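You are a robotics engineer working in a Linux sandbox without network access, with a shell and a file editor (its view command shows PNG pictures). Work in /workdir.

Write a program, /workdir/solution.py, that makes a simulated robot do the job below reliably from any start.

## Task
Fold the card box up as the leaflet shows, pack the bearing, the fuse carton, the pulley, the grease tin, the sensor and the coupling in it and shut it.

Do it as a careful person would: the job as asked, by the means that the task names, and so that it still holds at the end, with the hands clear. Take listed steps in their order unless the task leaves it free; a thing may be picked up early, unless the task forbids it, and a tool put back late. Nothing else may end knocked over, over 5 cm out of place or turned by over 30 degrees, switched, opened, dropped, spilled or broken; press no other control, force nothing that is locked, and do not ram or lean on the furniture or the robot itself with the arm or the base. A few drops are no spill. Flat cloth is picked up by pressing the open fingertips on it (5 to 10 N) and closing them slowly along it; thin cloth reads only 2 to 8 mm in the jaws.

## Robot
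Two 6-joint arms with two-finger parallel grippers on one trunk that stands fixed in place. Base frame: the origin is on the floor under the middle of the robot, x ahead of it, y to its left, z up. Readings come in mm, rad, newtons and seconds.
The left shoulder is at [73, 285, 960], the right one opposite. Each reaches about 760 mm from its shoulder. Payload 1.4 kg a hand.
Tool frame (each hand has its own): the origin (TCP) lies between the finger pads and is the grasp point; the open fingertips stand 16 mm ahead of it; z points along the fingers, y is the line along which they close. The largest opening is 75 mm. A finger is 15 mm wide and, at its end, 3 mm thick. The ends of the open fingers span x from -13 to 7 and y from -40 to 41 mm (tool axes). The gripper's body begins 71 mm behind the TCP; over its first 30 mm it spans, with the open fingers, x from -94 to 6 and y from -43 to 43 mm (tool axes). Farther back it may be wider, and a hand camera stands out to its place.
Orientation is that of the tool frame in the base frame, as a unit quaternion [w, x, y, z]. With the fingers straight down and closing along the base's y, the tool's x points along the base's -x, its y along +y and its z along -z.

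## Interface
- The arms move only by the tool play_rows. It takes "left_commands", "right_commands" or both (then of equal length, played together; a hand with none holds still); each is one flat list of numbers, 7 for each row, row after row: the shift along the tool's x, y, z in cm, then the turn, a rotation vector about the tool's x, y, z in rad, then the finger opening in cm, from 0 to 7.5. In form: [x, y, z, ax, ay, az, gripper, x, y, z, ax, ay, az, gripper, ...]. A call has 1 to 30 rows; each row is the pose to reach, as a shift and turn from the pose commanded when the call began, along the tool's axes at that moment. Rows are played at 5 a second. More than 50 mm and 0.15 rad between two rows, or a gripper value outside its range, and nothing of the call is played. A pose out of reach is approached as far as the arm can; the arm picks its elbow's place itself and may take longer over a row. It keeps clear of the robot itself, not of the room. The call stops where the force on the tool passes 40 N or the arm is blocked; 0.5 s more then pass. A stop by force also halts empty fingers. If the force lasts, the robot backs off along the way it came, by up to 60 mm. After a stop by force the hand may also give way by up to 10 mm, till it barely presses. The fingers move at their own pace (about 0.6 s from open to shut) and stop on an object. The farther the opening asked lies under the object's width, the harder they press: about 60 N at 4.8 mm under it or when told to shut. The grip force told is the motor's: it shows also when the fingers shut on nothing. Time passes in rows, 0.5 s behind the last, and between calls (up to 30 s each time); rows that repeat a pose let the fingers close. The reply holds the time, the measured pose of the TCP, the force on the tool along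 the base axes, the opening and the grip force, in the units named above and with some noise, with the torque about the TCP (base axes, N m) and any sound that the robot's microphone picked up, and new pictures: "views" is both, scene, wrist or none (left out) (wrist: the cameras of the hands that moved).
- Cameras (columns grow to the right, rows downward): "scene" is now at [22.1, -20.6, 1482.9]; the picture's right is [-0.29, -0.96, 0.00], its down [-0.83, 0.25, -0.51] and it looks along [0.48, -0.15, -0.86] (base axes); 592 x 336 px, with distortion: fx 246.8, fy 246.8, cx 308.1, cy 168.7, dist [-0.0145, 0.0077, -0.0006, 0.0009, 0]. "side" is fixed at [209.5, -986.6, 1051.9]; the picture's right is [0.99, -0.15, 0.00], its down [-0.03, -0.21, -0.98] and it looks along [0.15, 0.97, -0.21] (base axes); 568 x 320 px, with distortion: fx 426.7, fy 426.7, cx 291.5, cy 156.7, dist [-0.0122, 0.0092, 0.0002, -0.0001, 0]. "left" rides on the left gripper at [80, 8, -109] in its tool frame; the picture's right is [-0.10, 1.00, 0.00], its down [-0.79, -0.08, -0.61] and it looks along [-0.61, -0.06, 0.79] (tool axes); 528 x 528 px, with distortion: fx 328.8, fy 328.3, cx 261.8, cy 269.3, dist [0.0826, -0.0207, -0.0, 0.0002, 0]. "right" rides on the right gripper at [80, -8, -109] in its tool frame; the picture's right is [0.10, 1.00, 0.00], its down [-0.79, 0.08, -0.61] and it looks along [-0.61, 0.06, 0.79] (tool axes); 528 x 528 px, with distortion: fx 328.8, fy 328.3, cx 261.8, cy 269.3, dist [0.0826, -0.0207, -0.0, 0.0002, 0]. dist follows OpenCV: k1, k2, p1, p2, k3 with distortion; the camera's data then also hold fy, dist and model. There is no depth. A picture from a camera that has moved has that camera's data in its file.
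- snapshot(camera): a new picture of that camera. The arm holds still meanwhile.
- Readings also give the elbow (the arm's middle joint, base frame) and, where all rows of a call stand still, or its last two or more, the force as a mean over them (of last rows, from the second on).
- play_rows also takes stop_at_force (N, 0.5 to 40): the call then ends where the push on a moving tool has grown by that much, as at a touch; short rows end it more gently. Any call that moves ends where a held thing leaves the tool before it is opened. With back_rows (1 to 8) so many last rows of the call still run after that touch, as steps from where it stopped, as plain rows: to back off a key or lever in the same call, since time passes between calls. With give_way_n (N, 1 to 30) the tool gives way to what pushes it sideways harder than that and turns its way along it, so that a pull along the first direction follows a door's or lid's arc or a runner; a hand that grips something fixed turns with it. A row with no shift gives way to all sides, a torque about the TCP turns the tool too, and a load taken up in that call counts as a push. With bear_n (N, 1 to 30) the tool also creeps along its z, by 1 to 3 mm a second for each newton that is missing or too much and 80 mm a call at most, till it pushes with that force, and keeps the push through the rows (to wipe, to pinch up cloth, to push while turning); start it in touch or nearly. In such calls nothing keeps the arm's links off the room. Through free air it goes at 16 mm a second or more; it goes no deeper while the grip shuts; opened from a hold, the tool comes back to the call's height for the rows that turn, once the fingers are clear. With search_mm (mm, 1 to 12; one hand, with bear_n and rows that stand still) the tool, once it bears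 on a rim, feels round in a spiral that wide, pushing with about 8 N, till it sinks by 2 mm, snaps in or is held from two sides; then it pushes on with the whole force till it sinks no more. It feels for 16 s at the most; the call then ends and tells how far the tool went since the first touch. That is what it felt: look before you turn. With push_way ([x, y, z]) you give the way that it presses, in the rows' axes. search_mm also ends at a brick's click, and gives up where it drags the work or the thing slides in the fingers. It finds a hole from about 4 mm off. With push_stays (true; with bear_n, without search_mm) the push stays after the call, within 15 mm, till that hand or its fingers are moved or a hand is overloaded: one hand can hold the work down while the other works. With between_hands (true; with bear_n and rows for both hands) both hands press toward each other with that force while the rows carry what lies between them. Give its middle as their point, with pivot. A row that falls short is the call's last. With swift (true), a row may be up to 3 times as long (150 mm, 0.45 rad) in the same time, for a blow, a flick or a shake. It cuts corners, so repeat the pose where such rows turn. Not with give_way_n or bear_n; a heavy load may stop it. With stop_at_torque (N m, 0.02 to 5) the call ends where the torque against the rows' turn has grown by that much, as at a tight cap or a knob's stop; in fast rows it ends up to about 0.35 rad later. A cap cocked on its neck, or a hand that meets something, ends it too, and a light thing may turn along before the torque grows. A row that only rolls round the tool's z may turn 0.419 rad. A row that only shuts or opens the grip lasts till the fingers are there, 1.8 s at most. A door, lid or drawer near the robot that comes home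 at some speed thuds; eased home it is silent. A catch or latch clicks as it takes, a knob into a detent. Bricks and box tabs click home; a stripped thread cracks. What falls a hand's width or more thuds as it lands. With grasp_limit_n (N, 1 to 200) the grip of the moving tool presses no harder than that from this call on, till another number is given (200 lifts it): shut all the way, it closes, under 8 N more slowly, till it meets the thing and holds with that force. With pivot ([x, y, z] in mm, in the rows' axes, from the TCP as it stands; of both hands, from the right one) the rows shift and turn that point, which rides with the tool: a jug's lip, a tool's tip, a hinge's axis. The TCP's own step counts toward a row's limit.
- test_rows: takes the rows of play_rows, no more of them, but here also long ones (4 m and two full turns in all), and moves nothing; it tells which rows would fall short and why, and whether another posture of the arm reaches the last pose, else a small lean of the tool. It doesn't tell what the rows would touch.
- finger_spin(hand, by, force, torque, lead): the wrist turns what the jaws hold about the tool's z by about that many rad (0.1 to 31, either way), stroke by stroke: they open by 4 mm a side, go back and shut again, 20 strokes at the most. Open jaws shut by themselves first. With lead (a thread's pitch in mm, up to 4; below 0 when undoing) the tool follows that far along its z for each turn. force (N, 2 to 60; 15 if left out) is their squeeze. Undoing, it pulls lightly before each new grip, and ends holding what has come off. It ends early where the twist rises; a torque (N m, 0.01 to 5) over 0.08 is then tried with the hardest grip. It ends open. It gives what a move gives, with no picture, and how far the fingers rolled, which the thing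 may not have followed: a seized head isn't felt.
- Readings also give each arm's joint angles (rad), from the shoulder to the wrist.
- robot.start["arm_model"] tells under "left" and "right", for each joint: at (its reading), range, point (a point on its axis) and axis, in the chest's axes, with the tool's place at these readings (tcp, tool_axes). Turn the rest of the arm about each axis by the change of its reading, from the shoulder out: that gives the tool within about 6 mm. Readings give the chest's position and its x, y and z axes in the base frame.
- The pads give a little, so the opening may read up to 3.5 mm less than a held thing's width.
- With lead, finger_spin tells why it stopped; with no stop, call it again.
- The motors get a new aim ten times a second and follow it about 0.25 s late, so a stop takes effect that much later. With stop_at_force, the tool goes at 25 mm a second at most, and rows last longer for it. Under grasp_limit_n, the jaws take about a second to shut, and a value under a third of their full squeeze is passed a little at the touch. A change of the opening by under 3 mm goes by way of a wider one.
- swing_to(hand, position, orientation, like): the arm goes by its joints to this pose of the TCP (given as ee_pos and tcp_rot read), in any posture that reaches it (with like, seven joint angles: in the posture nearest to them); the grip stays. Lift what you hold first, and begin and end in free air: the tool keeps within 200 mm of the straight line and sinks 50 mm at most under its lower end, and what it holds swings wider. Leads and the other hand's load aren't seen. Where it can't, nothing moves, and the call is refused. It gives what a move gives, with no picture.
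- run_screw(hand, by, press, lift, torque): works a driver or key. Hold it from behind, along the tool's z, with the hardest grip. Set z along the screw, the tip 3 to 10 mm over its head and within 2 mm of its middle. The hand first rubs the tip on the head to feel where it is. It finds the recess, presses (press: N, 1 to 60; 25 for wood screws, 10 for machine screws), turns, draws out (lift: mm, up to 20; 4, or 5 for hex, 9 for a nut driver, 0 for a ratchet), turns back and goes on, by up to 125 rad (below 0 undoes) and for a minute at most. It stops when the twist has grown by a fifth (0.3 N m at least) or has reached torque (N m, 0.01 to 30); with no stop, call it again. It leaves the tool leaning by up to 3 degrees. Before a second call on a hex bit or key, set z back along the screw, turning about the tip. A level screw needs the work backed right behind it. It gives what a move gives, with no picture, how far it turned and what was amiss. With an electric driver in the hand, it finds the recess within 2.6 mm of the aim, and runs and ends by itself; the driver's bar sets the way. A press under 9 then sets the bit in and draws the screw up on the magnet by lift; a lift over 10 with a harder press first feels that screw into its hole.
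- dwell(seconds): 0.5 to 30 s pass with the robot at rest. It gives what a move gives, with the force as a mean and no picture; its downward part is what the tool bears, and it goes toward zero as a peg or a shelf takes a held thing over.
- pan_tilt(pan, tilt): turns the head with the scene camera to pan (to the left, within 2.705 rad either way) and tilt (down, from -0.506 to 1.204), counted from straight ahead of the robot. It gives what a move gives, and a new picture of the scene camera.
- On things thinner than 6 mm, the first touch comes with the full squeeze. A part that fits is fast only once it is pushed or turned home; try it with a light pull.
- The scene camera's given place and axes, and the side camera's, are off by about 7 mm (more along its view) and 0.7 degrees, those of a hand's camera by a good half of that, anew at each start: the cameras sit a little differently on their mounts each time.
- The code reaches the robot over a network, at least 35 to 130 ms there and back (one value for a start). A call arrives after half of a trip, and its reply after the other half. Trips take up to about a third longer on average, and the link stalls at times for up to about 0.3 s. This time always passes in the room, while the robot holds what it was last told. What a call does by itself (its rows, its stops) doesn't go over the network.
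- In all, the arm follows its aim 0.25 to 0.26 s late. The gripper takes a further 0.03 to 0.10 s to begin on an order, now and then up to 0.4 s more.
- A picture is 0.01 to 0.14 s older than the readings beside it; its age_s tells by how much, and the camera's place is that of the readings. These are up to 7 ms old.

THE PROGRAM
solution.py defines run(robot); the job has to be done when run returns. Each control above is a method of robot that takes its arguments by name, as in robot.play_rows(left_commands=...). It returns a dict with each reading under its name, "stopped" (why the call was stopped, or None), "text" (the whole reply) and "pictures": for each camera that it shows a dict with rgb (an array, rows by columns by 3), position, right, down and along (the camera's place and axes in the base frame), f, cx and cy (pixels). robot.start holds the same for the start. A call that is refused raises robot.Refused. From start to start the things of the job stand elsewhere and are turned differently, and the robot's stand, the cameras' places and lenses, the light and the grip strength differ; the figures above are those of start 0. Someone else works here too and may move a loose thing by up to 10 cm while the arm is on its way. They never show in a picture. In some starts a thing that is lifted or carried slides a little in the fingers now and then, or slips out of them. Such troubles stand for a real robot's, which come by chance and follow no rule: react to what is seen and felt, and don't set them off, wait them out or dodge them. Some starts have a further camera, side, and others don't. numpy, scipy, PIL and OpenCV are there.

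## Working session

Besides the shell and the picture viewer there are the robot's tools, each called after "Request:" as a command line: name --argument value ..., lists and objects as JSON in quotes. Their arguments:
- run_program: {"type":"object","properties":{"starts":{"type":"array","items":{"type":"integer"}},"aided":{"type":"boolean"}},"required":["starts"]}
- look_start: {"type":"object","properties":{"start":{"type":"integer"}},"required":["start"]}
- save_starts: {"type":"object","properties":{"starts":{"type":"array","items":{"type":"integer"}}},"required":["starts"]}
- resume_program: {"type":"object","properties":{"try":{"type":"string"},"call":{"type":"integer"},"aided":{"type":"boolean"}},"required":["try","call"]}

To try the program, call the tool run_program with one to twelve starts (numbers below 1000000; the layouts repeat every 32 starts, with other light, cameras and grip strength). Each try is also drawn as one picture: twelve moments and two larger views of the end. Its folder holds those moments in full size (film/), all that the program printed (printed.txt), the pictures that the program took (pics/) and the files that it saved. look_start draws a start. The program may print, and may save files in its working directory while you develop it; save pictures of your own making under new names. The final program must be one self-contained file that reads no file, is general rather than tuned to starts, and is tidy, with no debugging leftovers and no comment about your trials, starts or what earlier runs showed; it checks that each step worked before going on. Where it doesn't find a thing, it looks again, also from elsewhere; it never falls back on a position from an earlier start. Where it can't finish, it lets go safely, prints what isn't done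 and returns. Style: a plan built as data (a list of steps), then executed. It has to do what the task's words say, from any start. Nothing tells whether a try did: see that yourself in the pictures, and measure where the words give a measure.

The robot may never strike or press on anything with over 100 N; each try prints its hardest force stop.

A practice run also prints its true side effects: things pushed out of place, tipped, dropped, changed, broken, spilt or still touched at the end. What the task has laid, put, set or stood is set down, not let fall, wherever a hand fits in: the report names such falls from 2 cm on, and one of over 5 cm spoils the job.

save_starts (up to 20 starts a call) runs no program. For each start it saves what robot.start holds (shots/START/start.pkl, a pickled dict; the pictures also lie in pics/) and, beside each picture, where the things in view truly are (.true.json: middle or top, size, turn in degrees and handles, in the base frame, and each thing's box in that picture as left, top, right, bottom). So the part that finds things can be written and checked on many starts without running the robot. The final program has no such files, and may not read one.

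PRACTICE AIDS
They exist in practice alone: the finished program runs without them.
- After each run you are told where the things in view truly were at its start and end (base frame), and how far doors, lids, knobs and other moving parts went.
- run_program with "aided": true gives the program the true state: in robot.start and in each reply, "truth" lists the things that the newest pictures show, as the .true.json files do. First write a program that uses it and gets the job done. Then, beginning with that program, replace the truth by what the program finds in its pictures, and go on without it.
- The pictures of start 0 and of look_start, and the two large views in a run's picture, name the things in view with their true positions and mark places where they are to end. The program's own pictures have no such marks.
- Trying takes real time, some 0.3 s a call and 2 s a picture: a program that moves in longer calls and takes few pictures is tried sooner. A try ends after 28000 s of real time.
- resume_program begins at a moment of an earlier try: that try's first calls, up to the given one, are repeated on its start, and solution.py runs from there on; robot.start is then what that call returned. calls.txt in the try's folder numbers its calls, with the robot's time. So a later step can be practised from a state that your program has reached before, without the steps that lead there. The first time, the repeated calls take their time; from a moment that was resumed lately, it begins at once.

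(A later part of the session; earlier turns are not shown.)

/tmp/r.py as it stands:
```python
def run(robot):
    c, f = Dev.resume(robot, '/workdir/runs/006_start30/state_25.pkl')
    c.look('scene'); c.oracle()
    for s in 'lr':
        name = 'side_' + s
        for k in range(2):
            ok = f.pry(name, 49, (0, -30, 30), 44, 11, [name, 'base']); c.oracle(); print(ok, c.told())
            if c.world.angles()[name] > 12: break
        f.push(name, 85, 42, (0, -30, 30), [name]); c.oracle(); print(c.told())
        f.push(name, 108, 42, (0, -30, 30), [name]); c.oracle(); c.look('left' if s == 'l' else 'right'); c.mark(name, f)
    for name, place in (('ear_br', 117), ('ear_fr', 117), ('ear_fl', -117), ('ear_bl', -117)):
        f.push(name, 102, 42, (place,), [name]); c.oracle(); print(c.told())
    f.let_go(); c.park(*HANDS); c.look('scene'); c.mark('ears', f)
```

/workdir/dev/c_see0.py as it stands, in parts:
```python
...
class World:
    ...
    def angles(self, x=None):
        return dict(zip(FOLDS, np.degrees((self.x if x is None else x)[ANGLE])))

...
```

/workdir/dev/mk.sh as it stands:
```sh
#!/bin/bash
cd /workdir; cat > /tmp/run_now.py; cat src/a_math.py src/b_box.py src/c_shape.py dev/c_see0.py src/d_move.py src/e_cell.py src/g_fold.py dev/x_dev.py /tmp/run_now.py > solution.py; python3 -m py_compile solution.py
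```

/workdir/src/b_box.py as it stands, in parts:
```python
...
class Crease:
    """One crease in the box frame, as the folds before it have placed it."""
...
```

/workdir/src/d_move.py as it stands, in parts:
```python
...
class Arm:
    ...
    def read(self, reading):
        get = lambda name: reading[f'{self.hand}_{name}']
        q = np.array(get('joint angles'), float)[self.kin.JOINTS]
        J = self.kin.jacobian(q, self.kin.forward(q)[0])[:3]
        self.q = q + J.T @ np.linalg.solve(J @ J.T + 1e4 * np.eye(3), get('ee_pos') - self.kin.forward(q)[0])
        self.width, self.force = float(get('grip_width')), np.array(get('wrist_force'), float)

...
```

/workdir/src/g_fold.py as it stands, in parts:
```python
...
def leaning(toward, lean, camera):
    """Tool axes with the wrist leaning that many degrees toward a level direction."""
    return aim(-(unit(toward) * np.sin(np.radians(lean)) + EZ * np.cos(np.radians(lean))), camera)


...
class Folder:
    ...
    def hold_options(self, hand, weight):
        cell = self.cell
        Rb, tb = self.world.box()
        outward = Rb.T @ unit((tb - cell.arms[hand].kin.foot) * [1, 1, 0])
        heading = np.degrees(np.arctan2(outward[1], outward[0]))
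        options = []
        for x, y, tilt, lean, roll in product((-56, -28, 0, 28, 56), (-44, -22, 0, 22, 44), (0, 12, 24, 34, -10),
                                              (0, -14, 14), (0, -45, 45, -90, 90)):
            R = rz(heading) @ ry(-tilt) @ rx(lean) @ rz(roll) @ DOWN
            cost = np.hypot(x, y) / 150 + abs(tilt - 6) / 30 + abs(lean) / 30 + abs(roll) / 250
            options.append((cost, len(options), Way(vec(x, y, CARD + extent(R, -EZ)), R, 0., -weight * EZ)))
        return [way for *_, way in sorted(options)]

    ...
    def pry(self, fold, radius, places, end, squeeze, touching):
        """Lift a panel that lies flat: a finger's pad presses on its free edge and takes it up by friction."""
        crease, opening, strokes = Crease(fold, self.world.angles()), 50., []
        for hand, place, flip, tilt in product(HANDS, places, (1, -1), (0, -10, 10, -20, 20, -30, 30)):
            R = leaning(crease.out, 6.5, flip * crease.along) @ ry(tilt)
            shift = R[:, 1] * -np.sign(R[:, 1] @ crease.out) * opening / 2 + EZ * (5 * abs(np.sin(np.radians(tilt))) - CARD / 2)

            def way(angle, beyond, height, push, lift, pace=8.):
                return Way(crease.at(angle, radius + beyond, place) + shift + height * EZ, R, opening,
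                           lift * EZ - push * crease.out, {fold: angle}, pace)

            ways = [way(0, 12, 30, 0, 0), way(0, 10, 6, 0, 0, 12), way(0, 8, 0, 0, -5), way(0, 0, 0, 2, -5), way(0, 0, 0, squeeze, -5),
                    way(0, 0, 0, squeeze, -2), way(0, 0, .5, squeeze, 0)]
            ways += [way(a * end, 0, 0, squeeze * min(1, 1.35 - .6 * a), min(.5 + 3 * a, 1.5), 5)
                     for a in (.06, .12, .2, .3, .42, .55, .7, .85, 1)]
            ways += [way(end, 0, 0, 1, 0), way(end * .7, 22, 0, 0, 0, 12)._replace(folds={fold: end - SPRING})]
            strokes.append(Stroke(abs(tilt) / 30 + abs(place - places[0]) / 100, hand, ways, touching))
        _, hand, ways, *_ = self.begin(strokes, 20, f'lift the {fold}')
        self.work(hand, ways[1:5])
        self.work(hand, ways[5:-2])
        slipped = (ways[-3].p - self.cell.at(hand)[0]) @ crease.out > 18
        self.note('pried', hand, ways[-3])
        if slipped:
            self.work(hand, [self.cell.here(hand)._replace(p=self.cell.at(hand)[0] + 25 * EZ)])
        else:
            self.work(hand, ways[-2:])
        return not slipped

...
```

```bash
cd /workdir && cat dev/c_see0.py && sed -n 1,221p dev/e_exp.py
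```

```text
def _samples():
    rows = []
    def add(panel, a, b, kind, step=5.0):
        a, b = vec(*a), vec(*b); L = np.linalg.norm(b - a); n = max(1, int(L / step))
        for t in (np.arange(n) + .5) / n:
            rows.append((NAMES.index(panel), kind, *(a + (b - a) * t), *((b - a) / L)))
    for name, (parent, point, axis, outline) in PANELS.items():
        hinges = [(vec(*PANELS[n][1]), PANELS[n][2][:2], n) for n in FOLDS if n == name or PANELS[n][0] == name]
        for a, b in zip(outline, outline[1:] + outline[:1]):
            on = [n for c, ax, n in hinges if all(abs((p[0] - c[0]) * ax[1] - (p[1] - c[1]) * ax[0]) < .1 for p in (a, b))]
            if not on:
                if name == 'inner' and a[1] == b[1]:
                    for sg in (1, -1):
                        add(name, *[(sg * x, y) for x, y in TABS][::sg], 0)
                    add(name, (-30, a[1]), (30, a[1]), 0)
                else:
                    add(name, a, b, 0)
            elif name in on and name not in ('top', 'inner', 'front'):
                add(name, a, b, 1, 7.0)
    for slot in (SLOT, mirrored(SLOT)):
        add('base', slot[0], slot[1], 0); add('base', slot[2], slot[3], 0)
    return np.array(rows)


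SAMPLES = _samples()
TIP_SEEN = np.array([[6.5, -39.3, 16.0], [6.5, 39.3, 16.0]])


class Picture:
    def __init__(self, camera, data, joints=None, slack=None):
        self.camera, self.data, self.joints, self.slack = camera, data, joints, slack
        self.rgb = data['rgb'].astype(np.float32)
        self.R = Rotation.from_matrix(np.array([data['right'], data['down'], data['along']]).T).as_matrix()
        self.t = np.array(data['position'], float)
        self.K = np.array([[data['f'], 0, data['cx']], [0, data.get('fy', data['f']), data['cy']], [0, 0, 1]])
        self.dist = np.array(data.get('dist', np.zeros(5)), float)
        self.warm = gaussian_filter(self.rgb[..., 0] - self.rgb[..., 2], 0.7)
        self.grey = gaussian_filter(self.rgb.mean(2), 0.7)

    def pixels(self, Y):
        z = np.maximum(Y[..., 2], 1e-3)
        x, y = Y[..., 0] / z, Y[..., 1] / z
        r2 = np.minimum(x * x + y * y, 3.0)
        k1, k2, p1, p2, k3 = self.dist
        d = 1 + r2 * (k1 + r2 * (k2 + r2 * k3))
        return np.stack([self.K[0, 0] * (x * d + 2 * p1 * x * y + p2 * (r2 + 2 * x * x)) + self.K[0, 2],
                         self.K[1, 1] * (y * d + p1 * (r2 + 2 * y * y) + 2 * p2 * x * y) + self.K[1, 2]], -1)

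    def rays(self, uv):
        xy = cv2.undistortPoints(np.array(uv, float).reshape(1, -1, 2), self.K, self.dist).reshape(-1, 2)
        return np.c_[xy, np.ones(len(xy))]


def sample(image, uv, order=1, outside=0.0):
    return map_coordinates(image, [uv[..., 1], uv[..., 0]], order=order, cval=outside)


OFFSET = {'left': slice(0, 6), 'right': slice(12, 18)}
MOUNT = {'left': slice(6, 12), 'right': slice(18, 24), 'scene': slice(24, 30)}
BOX = slice(30, 36)
ANGLE = slice(36, 50)
SHAKE = slice(50, 56)
PLAY = vec(.005, .001, .001, .002, .002, .001)


class World:
    def __init__(self, kin):
        self.kin = kin
        self.x = np.zeros(56); self.x[32] = TABLE
        arm = [.025] * 3 + [.04] * 3 + [4.] * 3 + [.007] * 3
        self.P = np.diag(np.array(arm * 2 + [7.] * 3 + [.012] * 3 + [20, 20, 1, 1e-3, 1e-3, .1] + [1e-3] * 14 + [1] * 6) ** 2)

    def box(self, x=None):
        b = (self.x if x is None else x)[BOX]
        return turn(vec(b[3], b[4], 0)) @ turn(EZ * b[5]), b[:3]

    def angles(self, x=None):
        return dict(zip(FOLDS, np.degrees((self.x if x is None else x)[ANGLE])))

    def camera(self, pic, x=None):
        x = self.x if x is None else x
        m, s = x[MOUNT[pic.camera]], x[SHAKE]
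        R, t = pic.R @ turn(m[3:]), pic.t + pic.R @ m[:3]
        if pic.camera in HANDS:
            k = self.kin[pic.camera]
            (p0, R0), (p1, R1) = k.forward(pic.joints), k.forward(pic.joints + x[OFFSET[pic.camera]] - PLAY * pic.slack)
            R, t = R1 @ R0.T @ R, p1 + R1 @ R0.T @ (t - p0)
        return turn(s[3:]) @ R, t + s[:3]

    def twists(self, pic, x):
        R, t = self.camera(pic, x)
        out = np.zeros((6, len(x)))
        for part in (MOUNT[pic.camera], OFFSET.get(pic.camera), SHAKE):
            for i in range(part.start, part.stop) if part else ():
                y = x.copy(); y[i] += 1e-5
                R2, t2 = self.camera(pic, y); D = R2 @ R.T
                out[:, i] = np.r_[t2 - t, D[2, 1], D[0, 2], D[1, 0]] / 1e-5
        return R, t, out

    def solve(self, x, J, r, sigma, soft):
        info = np.linalg.inv(self.P); d = np.zeros(len(x))
        for k in range(7):
            e = (r - J @ d) / sigma
            w = 1 / sigma ** 2 / (1 + (e / max(1.2, soft / (1 + k))) ** 2)
            H = info + J.T @ (J * w[:, None])
            d = np.linalg.solve(H, J.T @ (w * r) + info @ (self.x - x))
        return x + d, np.linalg.inv(H), r - J @ d

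    def fit_tips(self, pic, uv, half):
        p, B = self.kin[pic.camera].forward(pic.joints)
        pts = (TIP_SEEN + [[0, 37.5 - half, 0], [0, half - 37.5, 0]]) @ B.T + p
        def model(x):
            m = x[MOUNT[pic.camera]]
            return pic.pixels((pts - pic.t - pic.R @ m[:3]) @ (pic.R @ turn(m[3:]))).ravel()
        x = self.x.copy()
        for _ in range(3):
            J = np.array([(model(x + e * 1e-5) - model(x)) / 1e-5 for e in np.eye(len(x))]).T
            x, P, e = self.solve(x, J, uv.ravel() - model(x), np.full(4, .8), 100)
        self.x, self.P = x, P

    def fit_flat(self, pic, ranges=(8, 4, 3), mask=None):
        self.x[SHAKE] = 0; self.P[SHAKE, :] = 0; self.P[:, SHAKE] = 0
        self.P[SHAKE, SHAKE] = np.diag(np.array([.7] * 3 + [.003] * 3 if pic.camera in HANDS else [.1] * 3 + [1e-4] * 3) ** 2)
        x = self.x.copy(); S = SAMPLES
        keep = ~((S[:, 1] == 0) & (np.abs(S[:, 2]) > 90) & (np.abs(S[:, 2]) < 97) & (np.abs(S[:, 3]) < 128)); S = S[keep]
        if pic.camera == 'scene': S = S[(S[:, 1] == 0) & (S[:, 0] > 0)]
        dark = cv2.dilate(((pic.grey < .55 * np.percentile(pic.grey, 75)) & (pic.warm < .25 * pic.grey)).astype(np.uint8), np.ones((3, 3)))
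        dark = cv2.dilate(cv2.morphologyEx(dark, cv2.MORPH_OPEN, np.ones((7, 7))), np.ones((3, 3))).astype(float)
        for rg in ranges:
            Rc, tc, T = self.twists(pic, x); Rb, tb = self.box(x)
            X = np.c_[S[:, 2:4], np.full(len(S), CARD)] @ Rb.T + tb
            along = np.c_[S[:, 4:6], np.zeros(len(S))] @ Rb.T; out = np.cross(along, Rb[:, 2])
            see = lambda X: pic.pixels((X - tc) @ Rc)
            uv = see(X); d = see(X + along) - uv; d /= np.linalg.norm(d, axis=1)[:, None] + 1e-9; n = np.c_[d[:, 1], -d[:, 0]]
            n *= np.sign(((see(X + out) - uv) * n).sum(1))[:, None]
            s = np.arange(-rg - 6, rg + 6.01, .5); line = uv[:, None] + n[:, None] * s[None, :, None]
            bad = sample(dark, line, 0, 1) > 0
            w = sample(pic.warm, line); g = (np.roll(w, 2, 1) - np.roll(w, -2, 1)) / 10
            v = gaussian_filter1d(sample(pic.grey, line), 2, 1); g2 = ((np.roll(v, 10, 1) + np.roll(v, -10, 1)) / 2 - v) / 2
            g = np.where(S[:, 1:2] == 0, g, g2 * (rg <= 8))
            g[bad | np.roll(bad, 4, 1) | np.roll(bad, -4, 1)] = 0; g[:, :12] = 0; g[:, -12:] = 0
            k = np.clip(g.argmax(1), 1, len(s) - 2); i = np.arange(len(k))
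            ok = (g[i, k] > 1) & (k > 12) & (k < len(s) - 13) & ~bad[:, len(s) // 2] & ((X - tc) @ Rc[:, 2] > 30)
            off = s[k] + .5 * np.clip(.5 * (g[i, k - 1] - g[i, k + 1]) / (g[i, k - 1] - 2 * g[i, k] + g[i, k + 1] - 1e-6), -1, 1)
            G = np.stack([((see(X + e * .1) - uv) * n).sum(1) * 10 for e in np.eye(3)], 1)
            J = -np.c_[G, np.cross(X - tc, G)] @ T
            J[:, BOX] = np.c_[G, np.cross(X - tb, G)]
            x, P, e = self.solve(x, J[ok], off[ok], np.where(S[ok, 1] == 0, 1., 1.6) * max(1, rg / 6), rg)
        self.x, self.P = x, P
        return ok.sum(), np.median(np.abs(e))

    def ortho(self, pic, xs, ys, z=TABLE + CARD):
        R, t = self.camera(pic); gx, gy = np.meshgrid(xs, ys, indexing='ij')
        return pic.pixels((np.stack([gx, gy, gx * 0 + z], -1) - t) @ R)

    def find_blank(self, pic):
        xs, ys = np.arange(-100, 1000, 5.), np.arange(-600, 900, 5.)
        uv = self.ortho(pic, xs, ys)
        hue = np.log((pic.rgb[..., 0] + 8) / (pic.rgb[..., 2] + 8)); hue -= np.median(hue)
        seen = sample(np.clip((hue - .12) / .2, 0, 1) * (pic.grey > .3 * np.median(pic.grey)), uv).astype(np.float32)
        best = (-1e9,)
        for yaw in np.arange(-180, 180, 3.):
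            T = np.zeros((150, 150), np.uint8)
            for *_, outline in PANELS.values():
                cv2.fillPoly(T, [np.round(((np.array(outline) @ rz(yaw)[:2, :2].T)[:, ::-1] / 5 + 75) * 16).astype(np.int32)], 1, shift=4)
            T = 2. * T - cv2.dilate(T, np.ones((11, 11)))
            _, score, _, at = cv2.minMaxLoc(cv2.matchTemplate(seen, T.astype(np.float32), cv2.TM_CCORR))
            best = max(best, (score / (T > 0).sum(), xs[at[1] + 75], ys[at[0] + 75], np.radians(yaw)))
        self.x[[30, 31, 35]] = best[1:]
        return best[0]


def find_tips(world, pics):
    pic = pics[0]; v = np.max([p.rgb.max(2) / np.percentile(p.rgb.max(2), 80) for p in pics], 0)
    p, B = world.kin[pic.camera].forward(pic.joints); out = []
    for u0, v0 in np.round(pic.pixels((TIP_SEEN @ B.T + p - pic.t) @ pic.R)).astype(int):
        w = gaussian_filter(v[v0 - 45:v0 + 70, u0 - 60:u0 + 60], .6)
        level = (np.percentile(w[-10:], 15) + np.median(w[:30])) / 2
        n, lab = cv2.connectedComponents((w < level).astype(np.uint8))
        ys, xs = np.nonzero(lab == np.bincount(lab[-1][lab[-1] > 0]).argmax())
        top = ys.min(); u = xs[ys <= top + 2].mean()
        column = w[max(top - 4, 0):top + 5, int(round(u))]
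        y = max(top - 4, 0) - .5 + np.clip((column - column[-1]) / (column[0] - column[-1] + 1e-6), 0, 1).sum()
        out.append((u0 - 60 + u, v0 - 45 + y))
    return np.array(out)


import pickle, os, sys, time
from PIL import Image
np.set_printoptions(precision=1, suppress=True, linewidth=200)
TRUTH = {'side_r': 'right side', 'side_l': 'left side', 'ear_fr': 'right front ear', 'ear_fl': 'left front ear', 'ear_br': 'right back ear', 'ear_bl': 'left back ear', 'front': 'front wall', 'top': 'wall top', 'inner': 'inner wall', 'back': 'back wall', 'lid': 'lid', 'wing_r': 'right lid wing', 'wing_l': 'left lid wing'}
SHORT = {'card box ' + v: k for k, v in TRUTH.items()}


class Cell:
    def __init__(self, robot):
        self.robot = robot; self.reply = robot.start
        self.world = World({h: Kinematics(robot.start, h) for h in HANDS})
        self.arms = {h: Arm(h, self.world, robot.start) for h in HANDS}
        self.calls = 0; self.pics = []; self.angle = {}; self.states = {}

    def __getstate__(self):
        return {k: v for k, v in self.__dict__.items() if k not in ('robot', 'pics', 'reply', 'states')}

    def call(self, name, **kw):
        r = getattr(self.robot, name)(**kw); self.calls += 1
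        if 'time_s' in r:
            self.reply = r
            for a in self.arms.values(): a.read(r)
        extra = [l for l in r['text'].split('\n') if not l.startswith(('time_s', 'left_', 'right_', 'chest', 'head pan', 'taken')) and 'joints allow' not in l]
        if extra: print('   !!', self.calls, extra)
        self.truth = r.get('truth', [])
        return r

    def mark(self, name=''):
        print('MARK', self.calls, name, 't', self.reply['time_s'])
        keep = dict(calls=self.calls, x=self.world.x.copy(), P=self.world.P.copy(), angle=dict(self.angle), kin={h: self.world.kin[h].__dict__ for h in HANDS},
                    arms={h: {k: v for k, v in a.__dict__.items() if k not in ('world', 'kin')} for h, a in self.arms.items()})
        pickle.dump(keep, open(f'state_{self.calls}.pkl', 'wb'))

    @classmethod
    def resume(cls, robot, path):
        d = pickle.load(open(path, 'rb')); c = cls.__new__(cls); c.robot = robot; c.reply = robot.start; c.pics = []
        kin = {}
        for h in HANDS: kin[h] = Kinematics.__new__(Kinematics); kin[h].__dict__.update(d['kin'][h])
        c.world = World(kin); c.world.x, c.world.P = d['x'], d['P']; c.calls = d['calls']; c.angle = d['angle']; c.arms = {}
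        for h in HANDS:
            a = c.arms[h] = Arm.__new__(Arm); a.__dict__.update(d['arms'][h]); a.world = c.world; a.kin = kin[h]
        return c

    def play(self, goals, grips={}, **kw):
        n = max(len(g) for g in goals.values()); cmd = {}; gr = {}
        for h, g in goals.items():
            a = self.arms[h]; cmd[h] = a.commands(list(g) + [g[-1]] * (n - len(g)))
            gr[h] = [grips.get(h, a.grip)] * n; a.grip = gr[h][-1]
        for i in range(0, n, 30):
            self.call('play_rows', **{h + '_commands': self.arms[h].rows(cmd[h][i:i + 30], gr[h][i:i + 30]) for h in cmd}, **kw)

    def path(self, hand, poses, step=25., box=True):
        a = self.arms[hand]; p0, R0 = a.aimed; out = []; Rb, tb = self.world.box()
        for p, R in poses:
            if box: p, R = Rb @ p + tb, Rb @ R
            w = rotvec(R0.T @ R); n = int(max(1, np.ceil(np.linalg.norm(p - p0) / step), np.ceil(np.linalg.norm(w) / .085)))
            for i in range(1, n + 1):
                q, m = a.joints(p0 + (p - p0) * i / n, R0 @ turn(w * i / n))
                if m < .02: raise Trouble(f'{hand} cannot reach {p0 + (p - p0) * i / n} {np.round(q,2).tolist()} {m}')
                out.append(q)
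            p0, R0 = p, R
        return out

    def joint_path(self, hand, p, R, box=True):
        a = self.arms[hand]; Rb, tb = self.world.box()
        if box: p, R = Rb @ p + tb, Rb @ R
        q, m = a.joints(p, R)
        if m < .02: raise Trouble(f'{hand} cannot reach {p} {np.round(q,2).tolist()} {m}')
        n = 1
        while True:
            qs = [a.goal + (q - a.goal) * i / n for i in range(n + 1)]; F = [a.kin.forward(k) for k in qs]
            if all(np.linalg.norm(u[0] - v[0]) < 30 and np.linalg.norm(rotvec(u[1].T @ v[1])) < .1 for u, v in zip(F, F[1:])): return qs[1:]
            n += 1

    def go(self, hand, *poses, grip=None, step=25., box=True, **kw):
        self.play({hand: self.path(hand, poses, step, box)}, {} if grip is None else {hand: grip}, **kw)

    def swing(self, hand, p, R, grip=None, box=True):
        self.play({hand: self.joint_path(hand, p, R, box)}, {} if grip is None else {hand: grip})

    def at(self, hand):
        p, R = self.arms[hand].pose; Rb, tb = self.world.box()
        return Rb.T @ (p - tb), Rb.T @ R

    def say(self, hand, note=''):
        a = self.arms[hand]; Rb, tb = self.world.box()
        print(self.calls, note, hand, 'at', self.at(hand)[0], 'aim', Rb.T @ (a.aimed[0] - tb), 'F', Rb.T @ a.force, 'w', a.width, self.told())

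    def told(self):
        out = {SHORT.get(t['name'], t['name']): round(t['now']) for t in self.truth if 'now' in t and abs(t['now']) > .7}
        b = [t for t in self.truth if t['name'] == 'card box']
        return str(out).replace("'", '') + (f" box {b[0]['centre']} {b[0]['yaw']} {b[0]['tilt']}" if b else '')

    def look(self, camera):
        r = self.call('snapshot', camera=camera); d = r['pictures'][camera]
        a = self.arms.get(camera)
        pic = Picture(camera, d, a.q.copy() if a else None, a.slack if a else None)
        Image.fromarray(d['rgb']).save(f'p{self.calls:03d}_{camera}.png')
        pickle.dump(dict(camera=camera, data=d, joints=pic.joints, slack=pic.slack, truth=r.get('truth'), x=self.world.x.copy(), P=self.world.P.copy(), q={h: a.q.copy() for h, a in self.arms.items()}, width={h: a.width for h, a in self.arms.items()}, kin={h: self.world.kin[h].__dict__ for h in HANDS}), open(f'p{self.calls:03d}_{camera}.pkl', 'wb'))
        return pic

    def park(self, hands=HANDS):
        self.play({h: self.joint_path(h, vec(230, 480 * self.arms[h].kin.side, 960), rz(40 * self.arms[h].kin.side) @ DOWN, False) for h in hands})

    def calibrate(self):
        w = self.world
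        self.park()
        self.call('pan_tilt', pan=0.1, tilt=1.05)
        pic = self.look('scene'); print('blank', w.find_blank(pic), w.fit_flat(pic, (6, 4, 2, 2)), w.x[BOX], np.degrees(w.x[35]), self.told())
        for h in HANDS:
            a = self.arms[h]; Rb, tb = w.box(); pics = []
            out = unit((tb - a.kin.foot) * [1, 1, 0]); heading = np.degrees(np.arctan2(out[1], out[0]))
            for roll, pitch, lean, dist, shift in [(0, -10, 0, 190, 0), (60, -20, 20, 130, 30), (-60, -20, -20, 130, 30), (0, -45, 0, 110, -20), (0, 5, 0, 110, -60)]:
                for extra in range(0, 50, 5):
                    R = rz(heading) @ ry(pitch - extra) @ rx(lean) @ rz(roll) @ DOWN
                    p = tb + out * shift - R @ vec(20, 0, dist)
                    if a.joints(p, R)[1] > .1: break
                self.swing(h, p, R, box=False); pics.append(self.look(h))
            uv = find_tips(w, pics); w.fit_tips(pics[0], uv, a.width / 2)
            for i, pic in enumerate(pics):
                print(h, w.fit_flat(pic, (45, 30, 15, 8, 4, 3) if i < 2 else (20, 8, 4, 3)), w.x[SHAKE] * [1, 1, 1, 57, 57, 57])
            print(h, 'tips', uv.ravel(), 'off', w.x[OFFSET[h]] * 1000, 'mount', w.x[MOUNT[h]] * [1, 1, 1, 57, 57, 57], 'box', w.x[BOX], np.degrees(w.x[35]))
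            self.park([h])
        self.mark('calibrated')


def lean_tool(out, lean, x):
    """Tool whose wrist leans toward out by lean degrees; camera side toward x."""
    return aim(-(unit(out) * np.sin(np.radians(lean)) + EZ * np.cos(np.radians(lean))), x)


STIFF = vec(80, 80, 80, 10, 10, 10) * 1000.0


def load(c, hand, F):
    """Feed-forward for a force (box frame) that the fingertips are to exert."""
    a = c.arms[hand]; p, R = a.kin.forward(a.goal)
    a.push = a.kin.jacobian(a.goal, p + R @ TIP)[:3].T @ (c.world.box()[0] @ np.array(F, float)) / STIFF


def felt(c, hand):
    a = c.arms[hand]; p, R = a.kin.forward(a.q); J = a.kin.jacobian(a.q, p + R @ TIP)[:3]
    return c.world.box()[0].T @ np.linalg.lstsq(J.T / STIFF[:, None] / FRICTION[:, None], (a.told - a.q - a.lead) / FRICTION, rcond=None)[0]


def hold(c, hand, p, R, grip, F=10):
    c.swing(hand, p + 40 * EZ, R, grip=grip); c.go(hand, (p + 6 * EZ, R), step=15); c.go(hand, (p, R), step=3)
    for f in (F / 3, 2 * F / 3, F):
        load(c, hand, (0, 0, -f)); c.go(hand, (p, R))
    c.say(hand, 'hold'); print('  felt', felt(c, hand))


def press(c, hand, F, n=1, move=None):
    """Ramp the feed-forward force to F over n rows."""
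    a = c.arms[hand]; old = a.push.copy(); load(c, hand, F); new = a.push.copy()
    goals = move or [a.goal - PLAY * a.lead / FRICTION]
    n = max(n, len(goals), int(np.ceil(np.abs(new - old).max() / .06))); goals = goals + [goals[-1]] * (n - len(goals)); cmd = []
    for i, g in enumerate(goals):
        a.push = old + (new - old) * (i + 1) / n; cmd += a.commands([g])
    c.call('play_rows', **{hand + '_commands': a.rows(cmd, [a.grip] * n)})


def both(c, h, p, R, F, step=3):
    press(c, h, F, 1, c.path(h, [(p, R)], step))


def now(c, name):
    return ([t['now'] for t in c.truth if SHORT.get(t['name'], t['name']) == name] + [None])[0]


def stroke(c, h, way, **kw):
    """way: list of (p, R, F[, grip]); one row each at least, forces ramped."""
    a = c.arms[h]; cmd = []; grips = []; Rb = c.world.box()[0]
    for p, R, F, *g in way:
        goals = c.path(h, [(p, R)], kw.get('step', 8)); old = a.push.copy()
        P, Q = a.kin.forward(goals[-1]); new = a.kin.jacobian(goals[-1], P + Q @ TIP)[:3].T @ (Rb @ np.array(F, float)) / STIFF
        n = max(len(goals), int(np.ceil(np.abs(new - old).max() / .05))); goals += [goals[-1]] * (n - len(goals))
        g0 = a.grip
        for i, q in enumerate(goals):
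            a.push = old + (new - old) * (i + 1) / n; cmd += a.commands([q])
            if g: a.grip = g0 + (g[0] - g0) * (i + 1) / n
            grips.append(a.grip)
    kw.pop('step', None)
    for i in range(0, len(cmd), 30):
        c.call('play_rows', **{h + '_commands': a.rows(cmd[i:i + 30], grips[i:i + 30])}, **kw)


def send(c, h, cmd, grips, **kw):
    a = c.arms[h]; out = []; gs = []; q0 = a.told
    for q, g in zip(cmd, grips):
        (p0, R0), (p1, R1) = a.kin.forward(q0), a.kin.forward(q)
        n = int(max(1, np.ceil(np.linalg.norm(p1 - p0) / 42), np.ceil(np.linalg.norm(rotvec(R0.T @ R1)) / .13)))
        out += [q0 + (q - q0) * (i + 1) / n for i in range(n)]; gs += [g] * n; q0 = q
    for i in range(0, len(out), 30):
        c.call('play_rows', **{h + '_commands': a.rows(out[i:i + 30], gs[i:i + 30])}, **kw)


def stroke(c, h, way, step=8, **kw):
    """way: list of (p, R, F[, grip]); one row each at least, forces ramped."""
    a = c.arms[h]; cmd = []; grips = []; Rb = c.world.box()[0]
    for p, R, F, *g in way:
        goals = c.path(h, [(p, R)], step); old = a.push.copy()
        P, Q = a.kin.forward(goals[-1]); new = a.kin.jacobian(goals[-1], P + Q @ TIP)[:3].T @ (Rb @ (np.array(F, float) + np.zeros(3))) / STIFF
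        n = max(len(goals), int(np.ceil(np.abs(new - old).max() / .07))); goals += [goals[-1]] * (n - len(goals))
        if g: a.grip = g[0]
        for i, q in enumerate(goals):
            a.push = old + (new - old) * (i + 1) / n; cmd += a.commands([q]); grips.append(a.grip)
    send(c, h, cmd, grips, **kw)


def hold(c, hand, p, R, grip, F=10):
    c.swing(hand, p + 40 * EZ, R, grip=grip)
    stroke(c, hand, [(p + 8 * EZ, R, 0), (p + 4 * EZ, R, 0), (p, R, 0), (p, R, -EZ * 2), (p, R, -EZ * F)])
    c.say(hand, 'hold'); print('  felt', felt(c, hand))


def unhold(c, hand, up=60):
    a = c.arms[hand]; Rb, tb = c.world.box(); p, R = a.aimed; p, R = Rb.T @ (p - tb), Rb.T @ R
    stroke(c, hand, [(p, R, 0), (p + 3 * EZ, R, EZ), (p + 10 * EZ, R, EZ), (p + up * EZ, R, 0)], step=20)
```

View /workdir/start0/pics/000_scene.png

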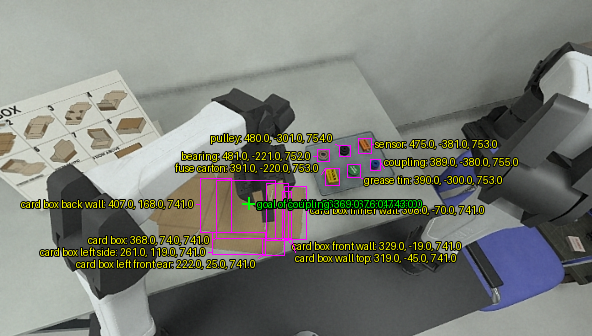

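```bash
cd /workdir && python3 - <<'E'
import re
s=open('src/g_fold.py').read()
s=s.replace("""product((-56, -28, 0, 28, 56), (-44, -22, 0, 22, 44), (0, 12, 24, 34, -10),
                                              (0, -14, 14), (0, -45, 45, -90, 90)):""","""product((-50, -36, -20, 0, 20, 36, 50), (-44, -22, 0, 22, 44), (0, 12, 24, 34, -10),
                                              (0, -14, 14, -26, 26), (0, -45, 45, -90, 90)):""")
s=s.replace("Crease(fold, self.world.angles()), 50., []","Crease(fold, self.world.angles()), 42., []").replace("leaning(crease.out, 6.5,","leaning(crease.out, 7,")
s=s.replace("squeeze * min(1, 1.35 - .6 * a)","squeeze * min(1, 1.25 - .5 * a)")
open('src/g_fold.py','w').write(s)
E
sed -i 's/44, 11, /40, 10, /' /tmp/r.py; dev/mk.sh < /tmp/r.py && python3 dev/fake.py 30
```

```text
Still running in the background as job /tmp/bash_jobs.1000/f1a2172e7485 (pid 3136).
```

```bash
cat /tmp/bash_jobs.1000/f1a2172e7485/stdout | tail -30; kill -- -$(cat /tmp/bash_jobs.1000/f1a2172e7485/pid); nproc; python3 -c "import numba" ; which gcc cc g++
```

```text
2Traceback (most recent call last):
  File "<string>", line 1, in <module>
    import numba
ModuleNotFoundError: No module named 'numba'
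which: no gcc in (/usr/local/sbin:/usr/local/bin:/usr/sbin:/usr/bin:/sbin:/bin)
which: no cc in (/usr/local/sbin:/usr/local/bin:/usr/sbin:/usr/bin:/sbin:/bin)
which: no g++ in (/usr/local/sbin:/usr/local/bin:/usr/sbin:/usr/bin:/sbin:/bin)
```

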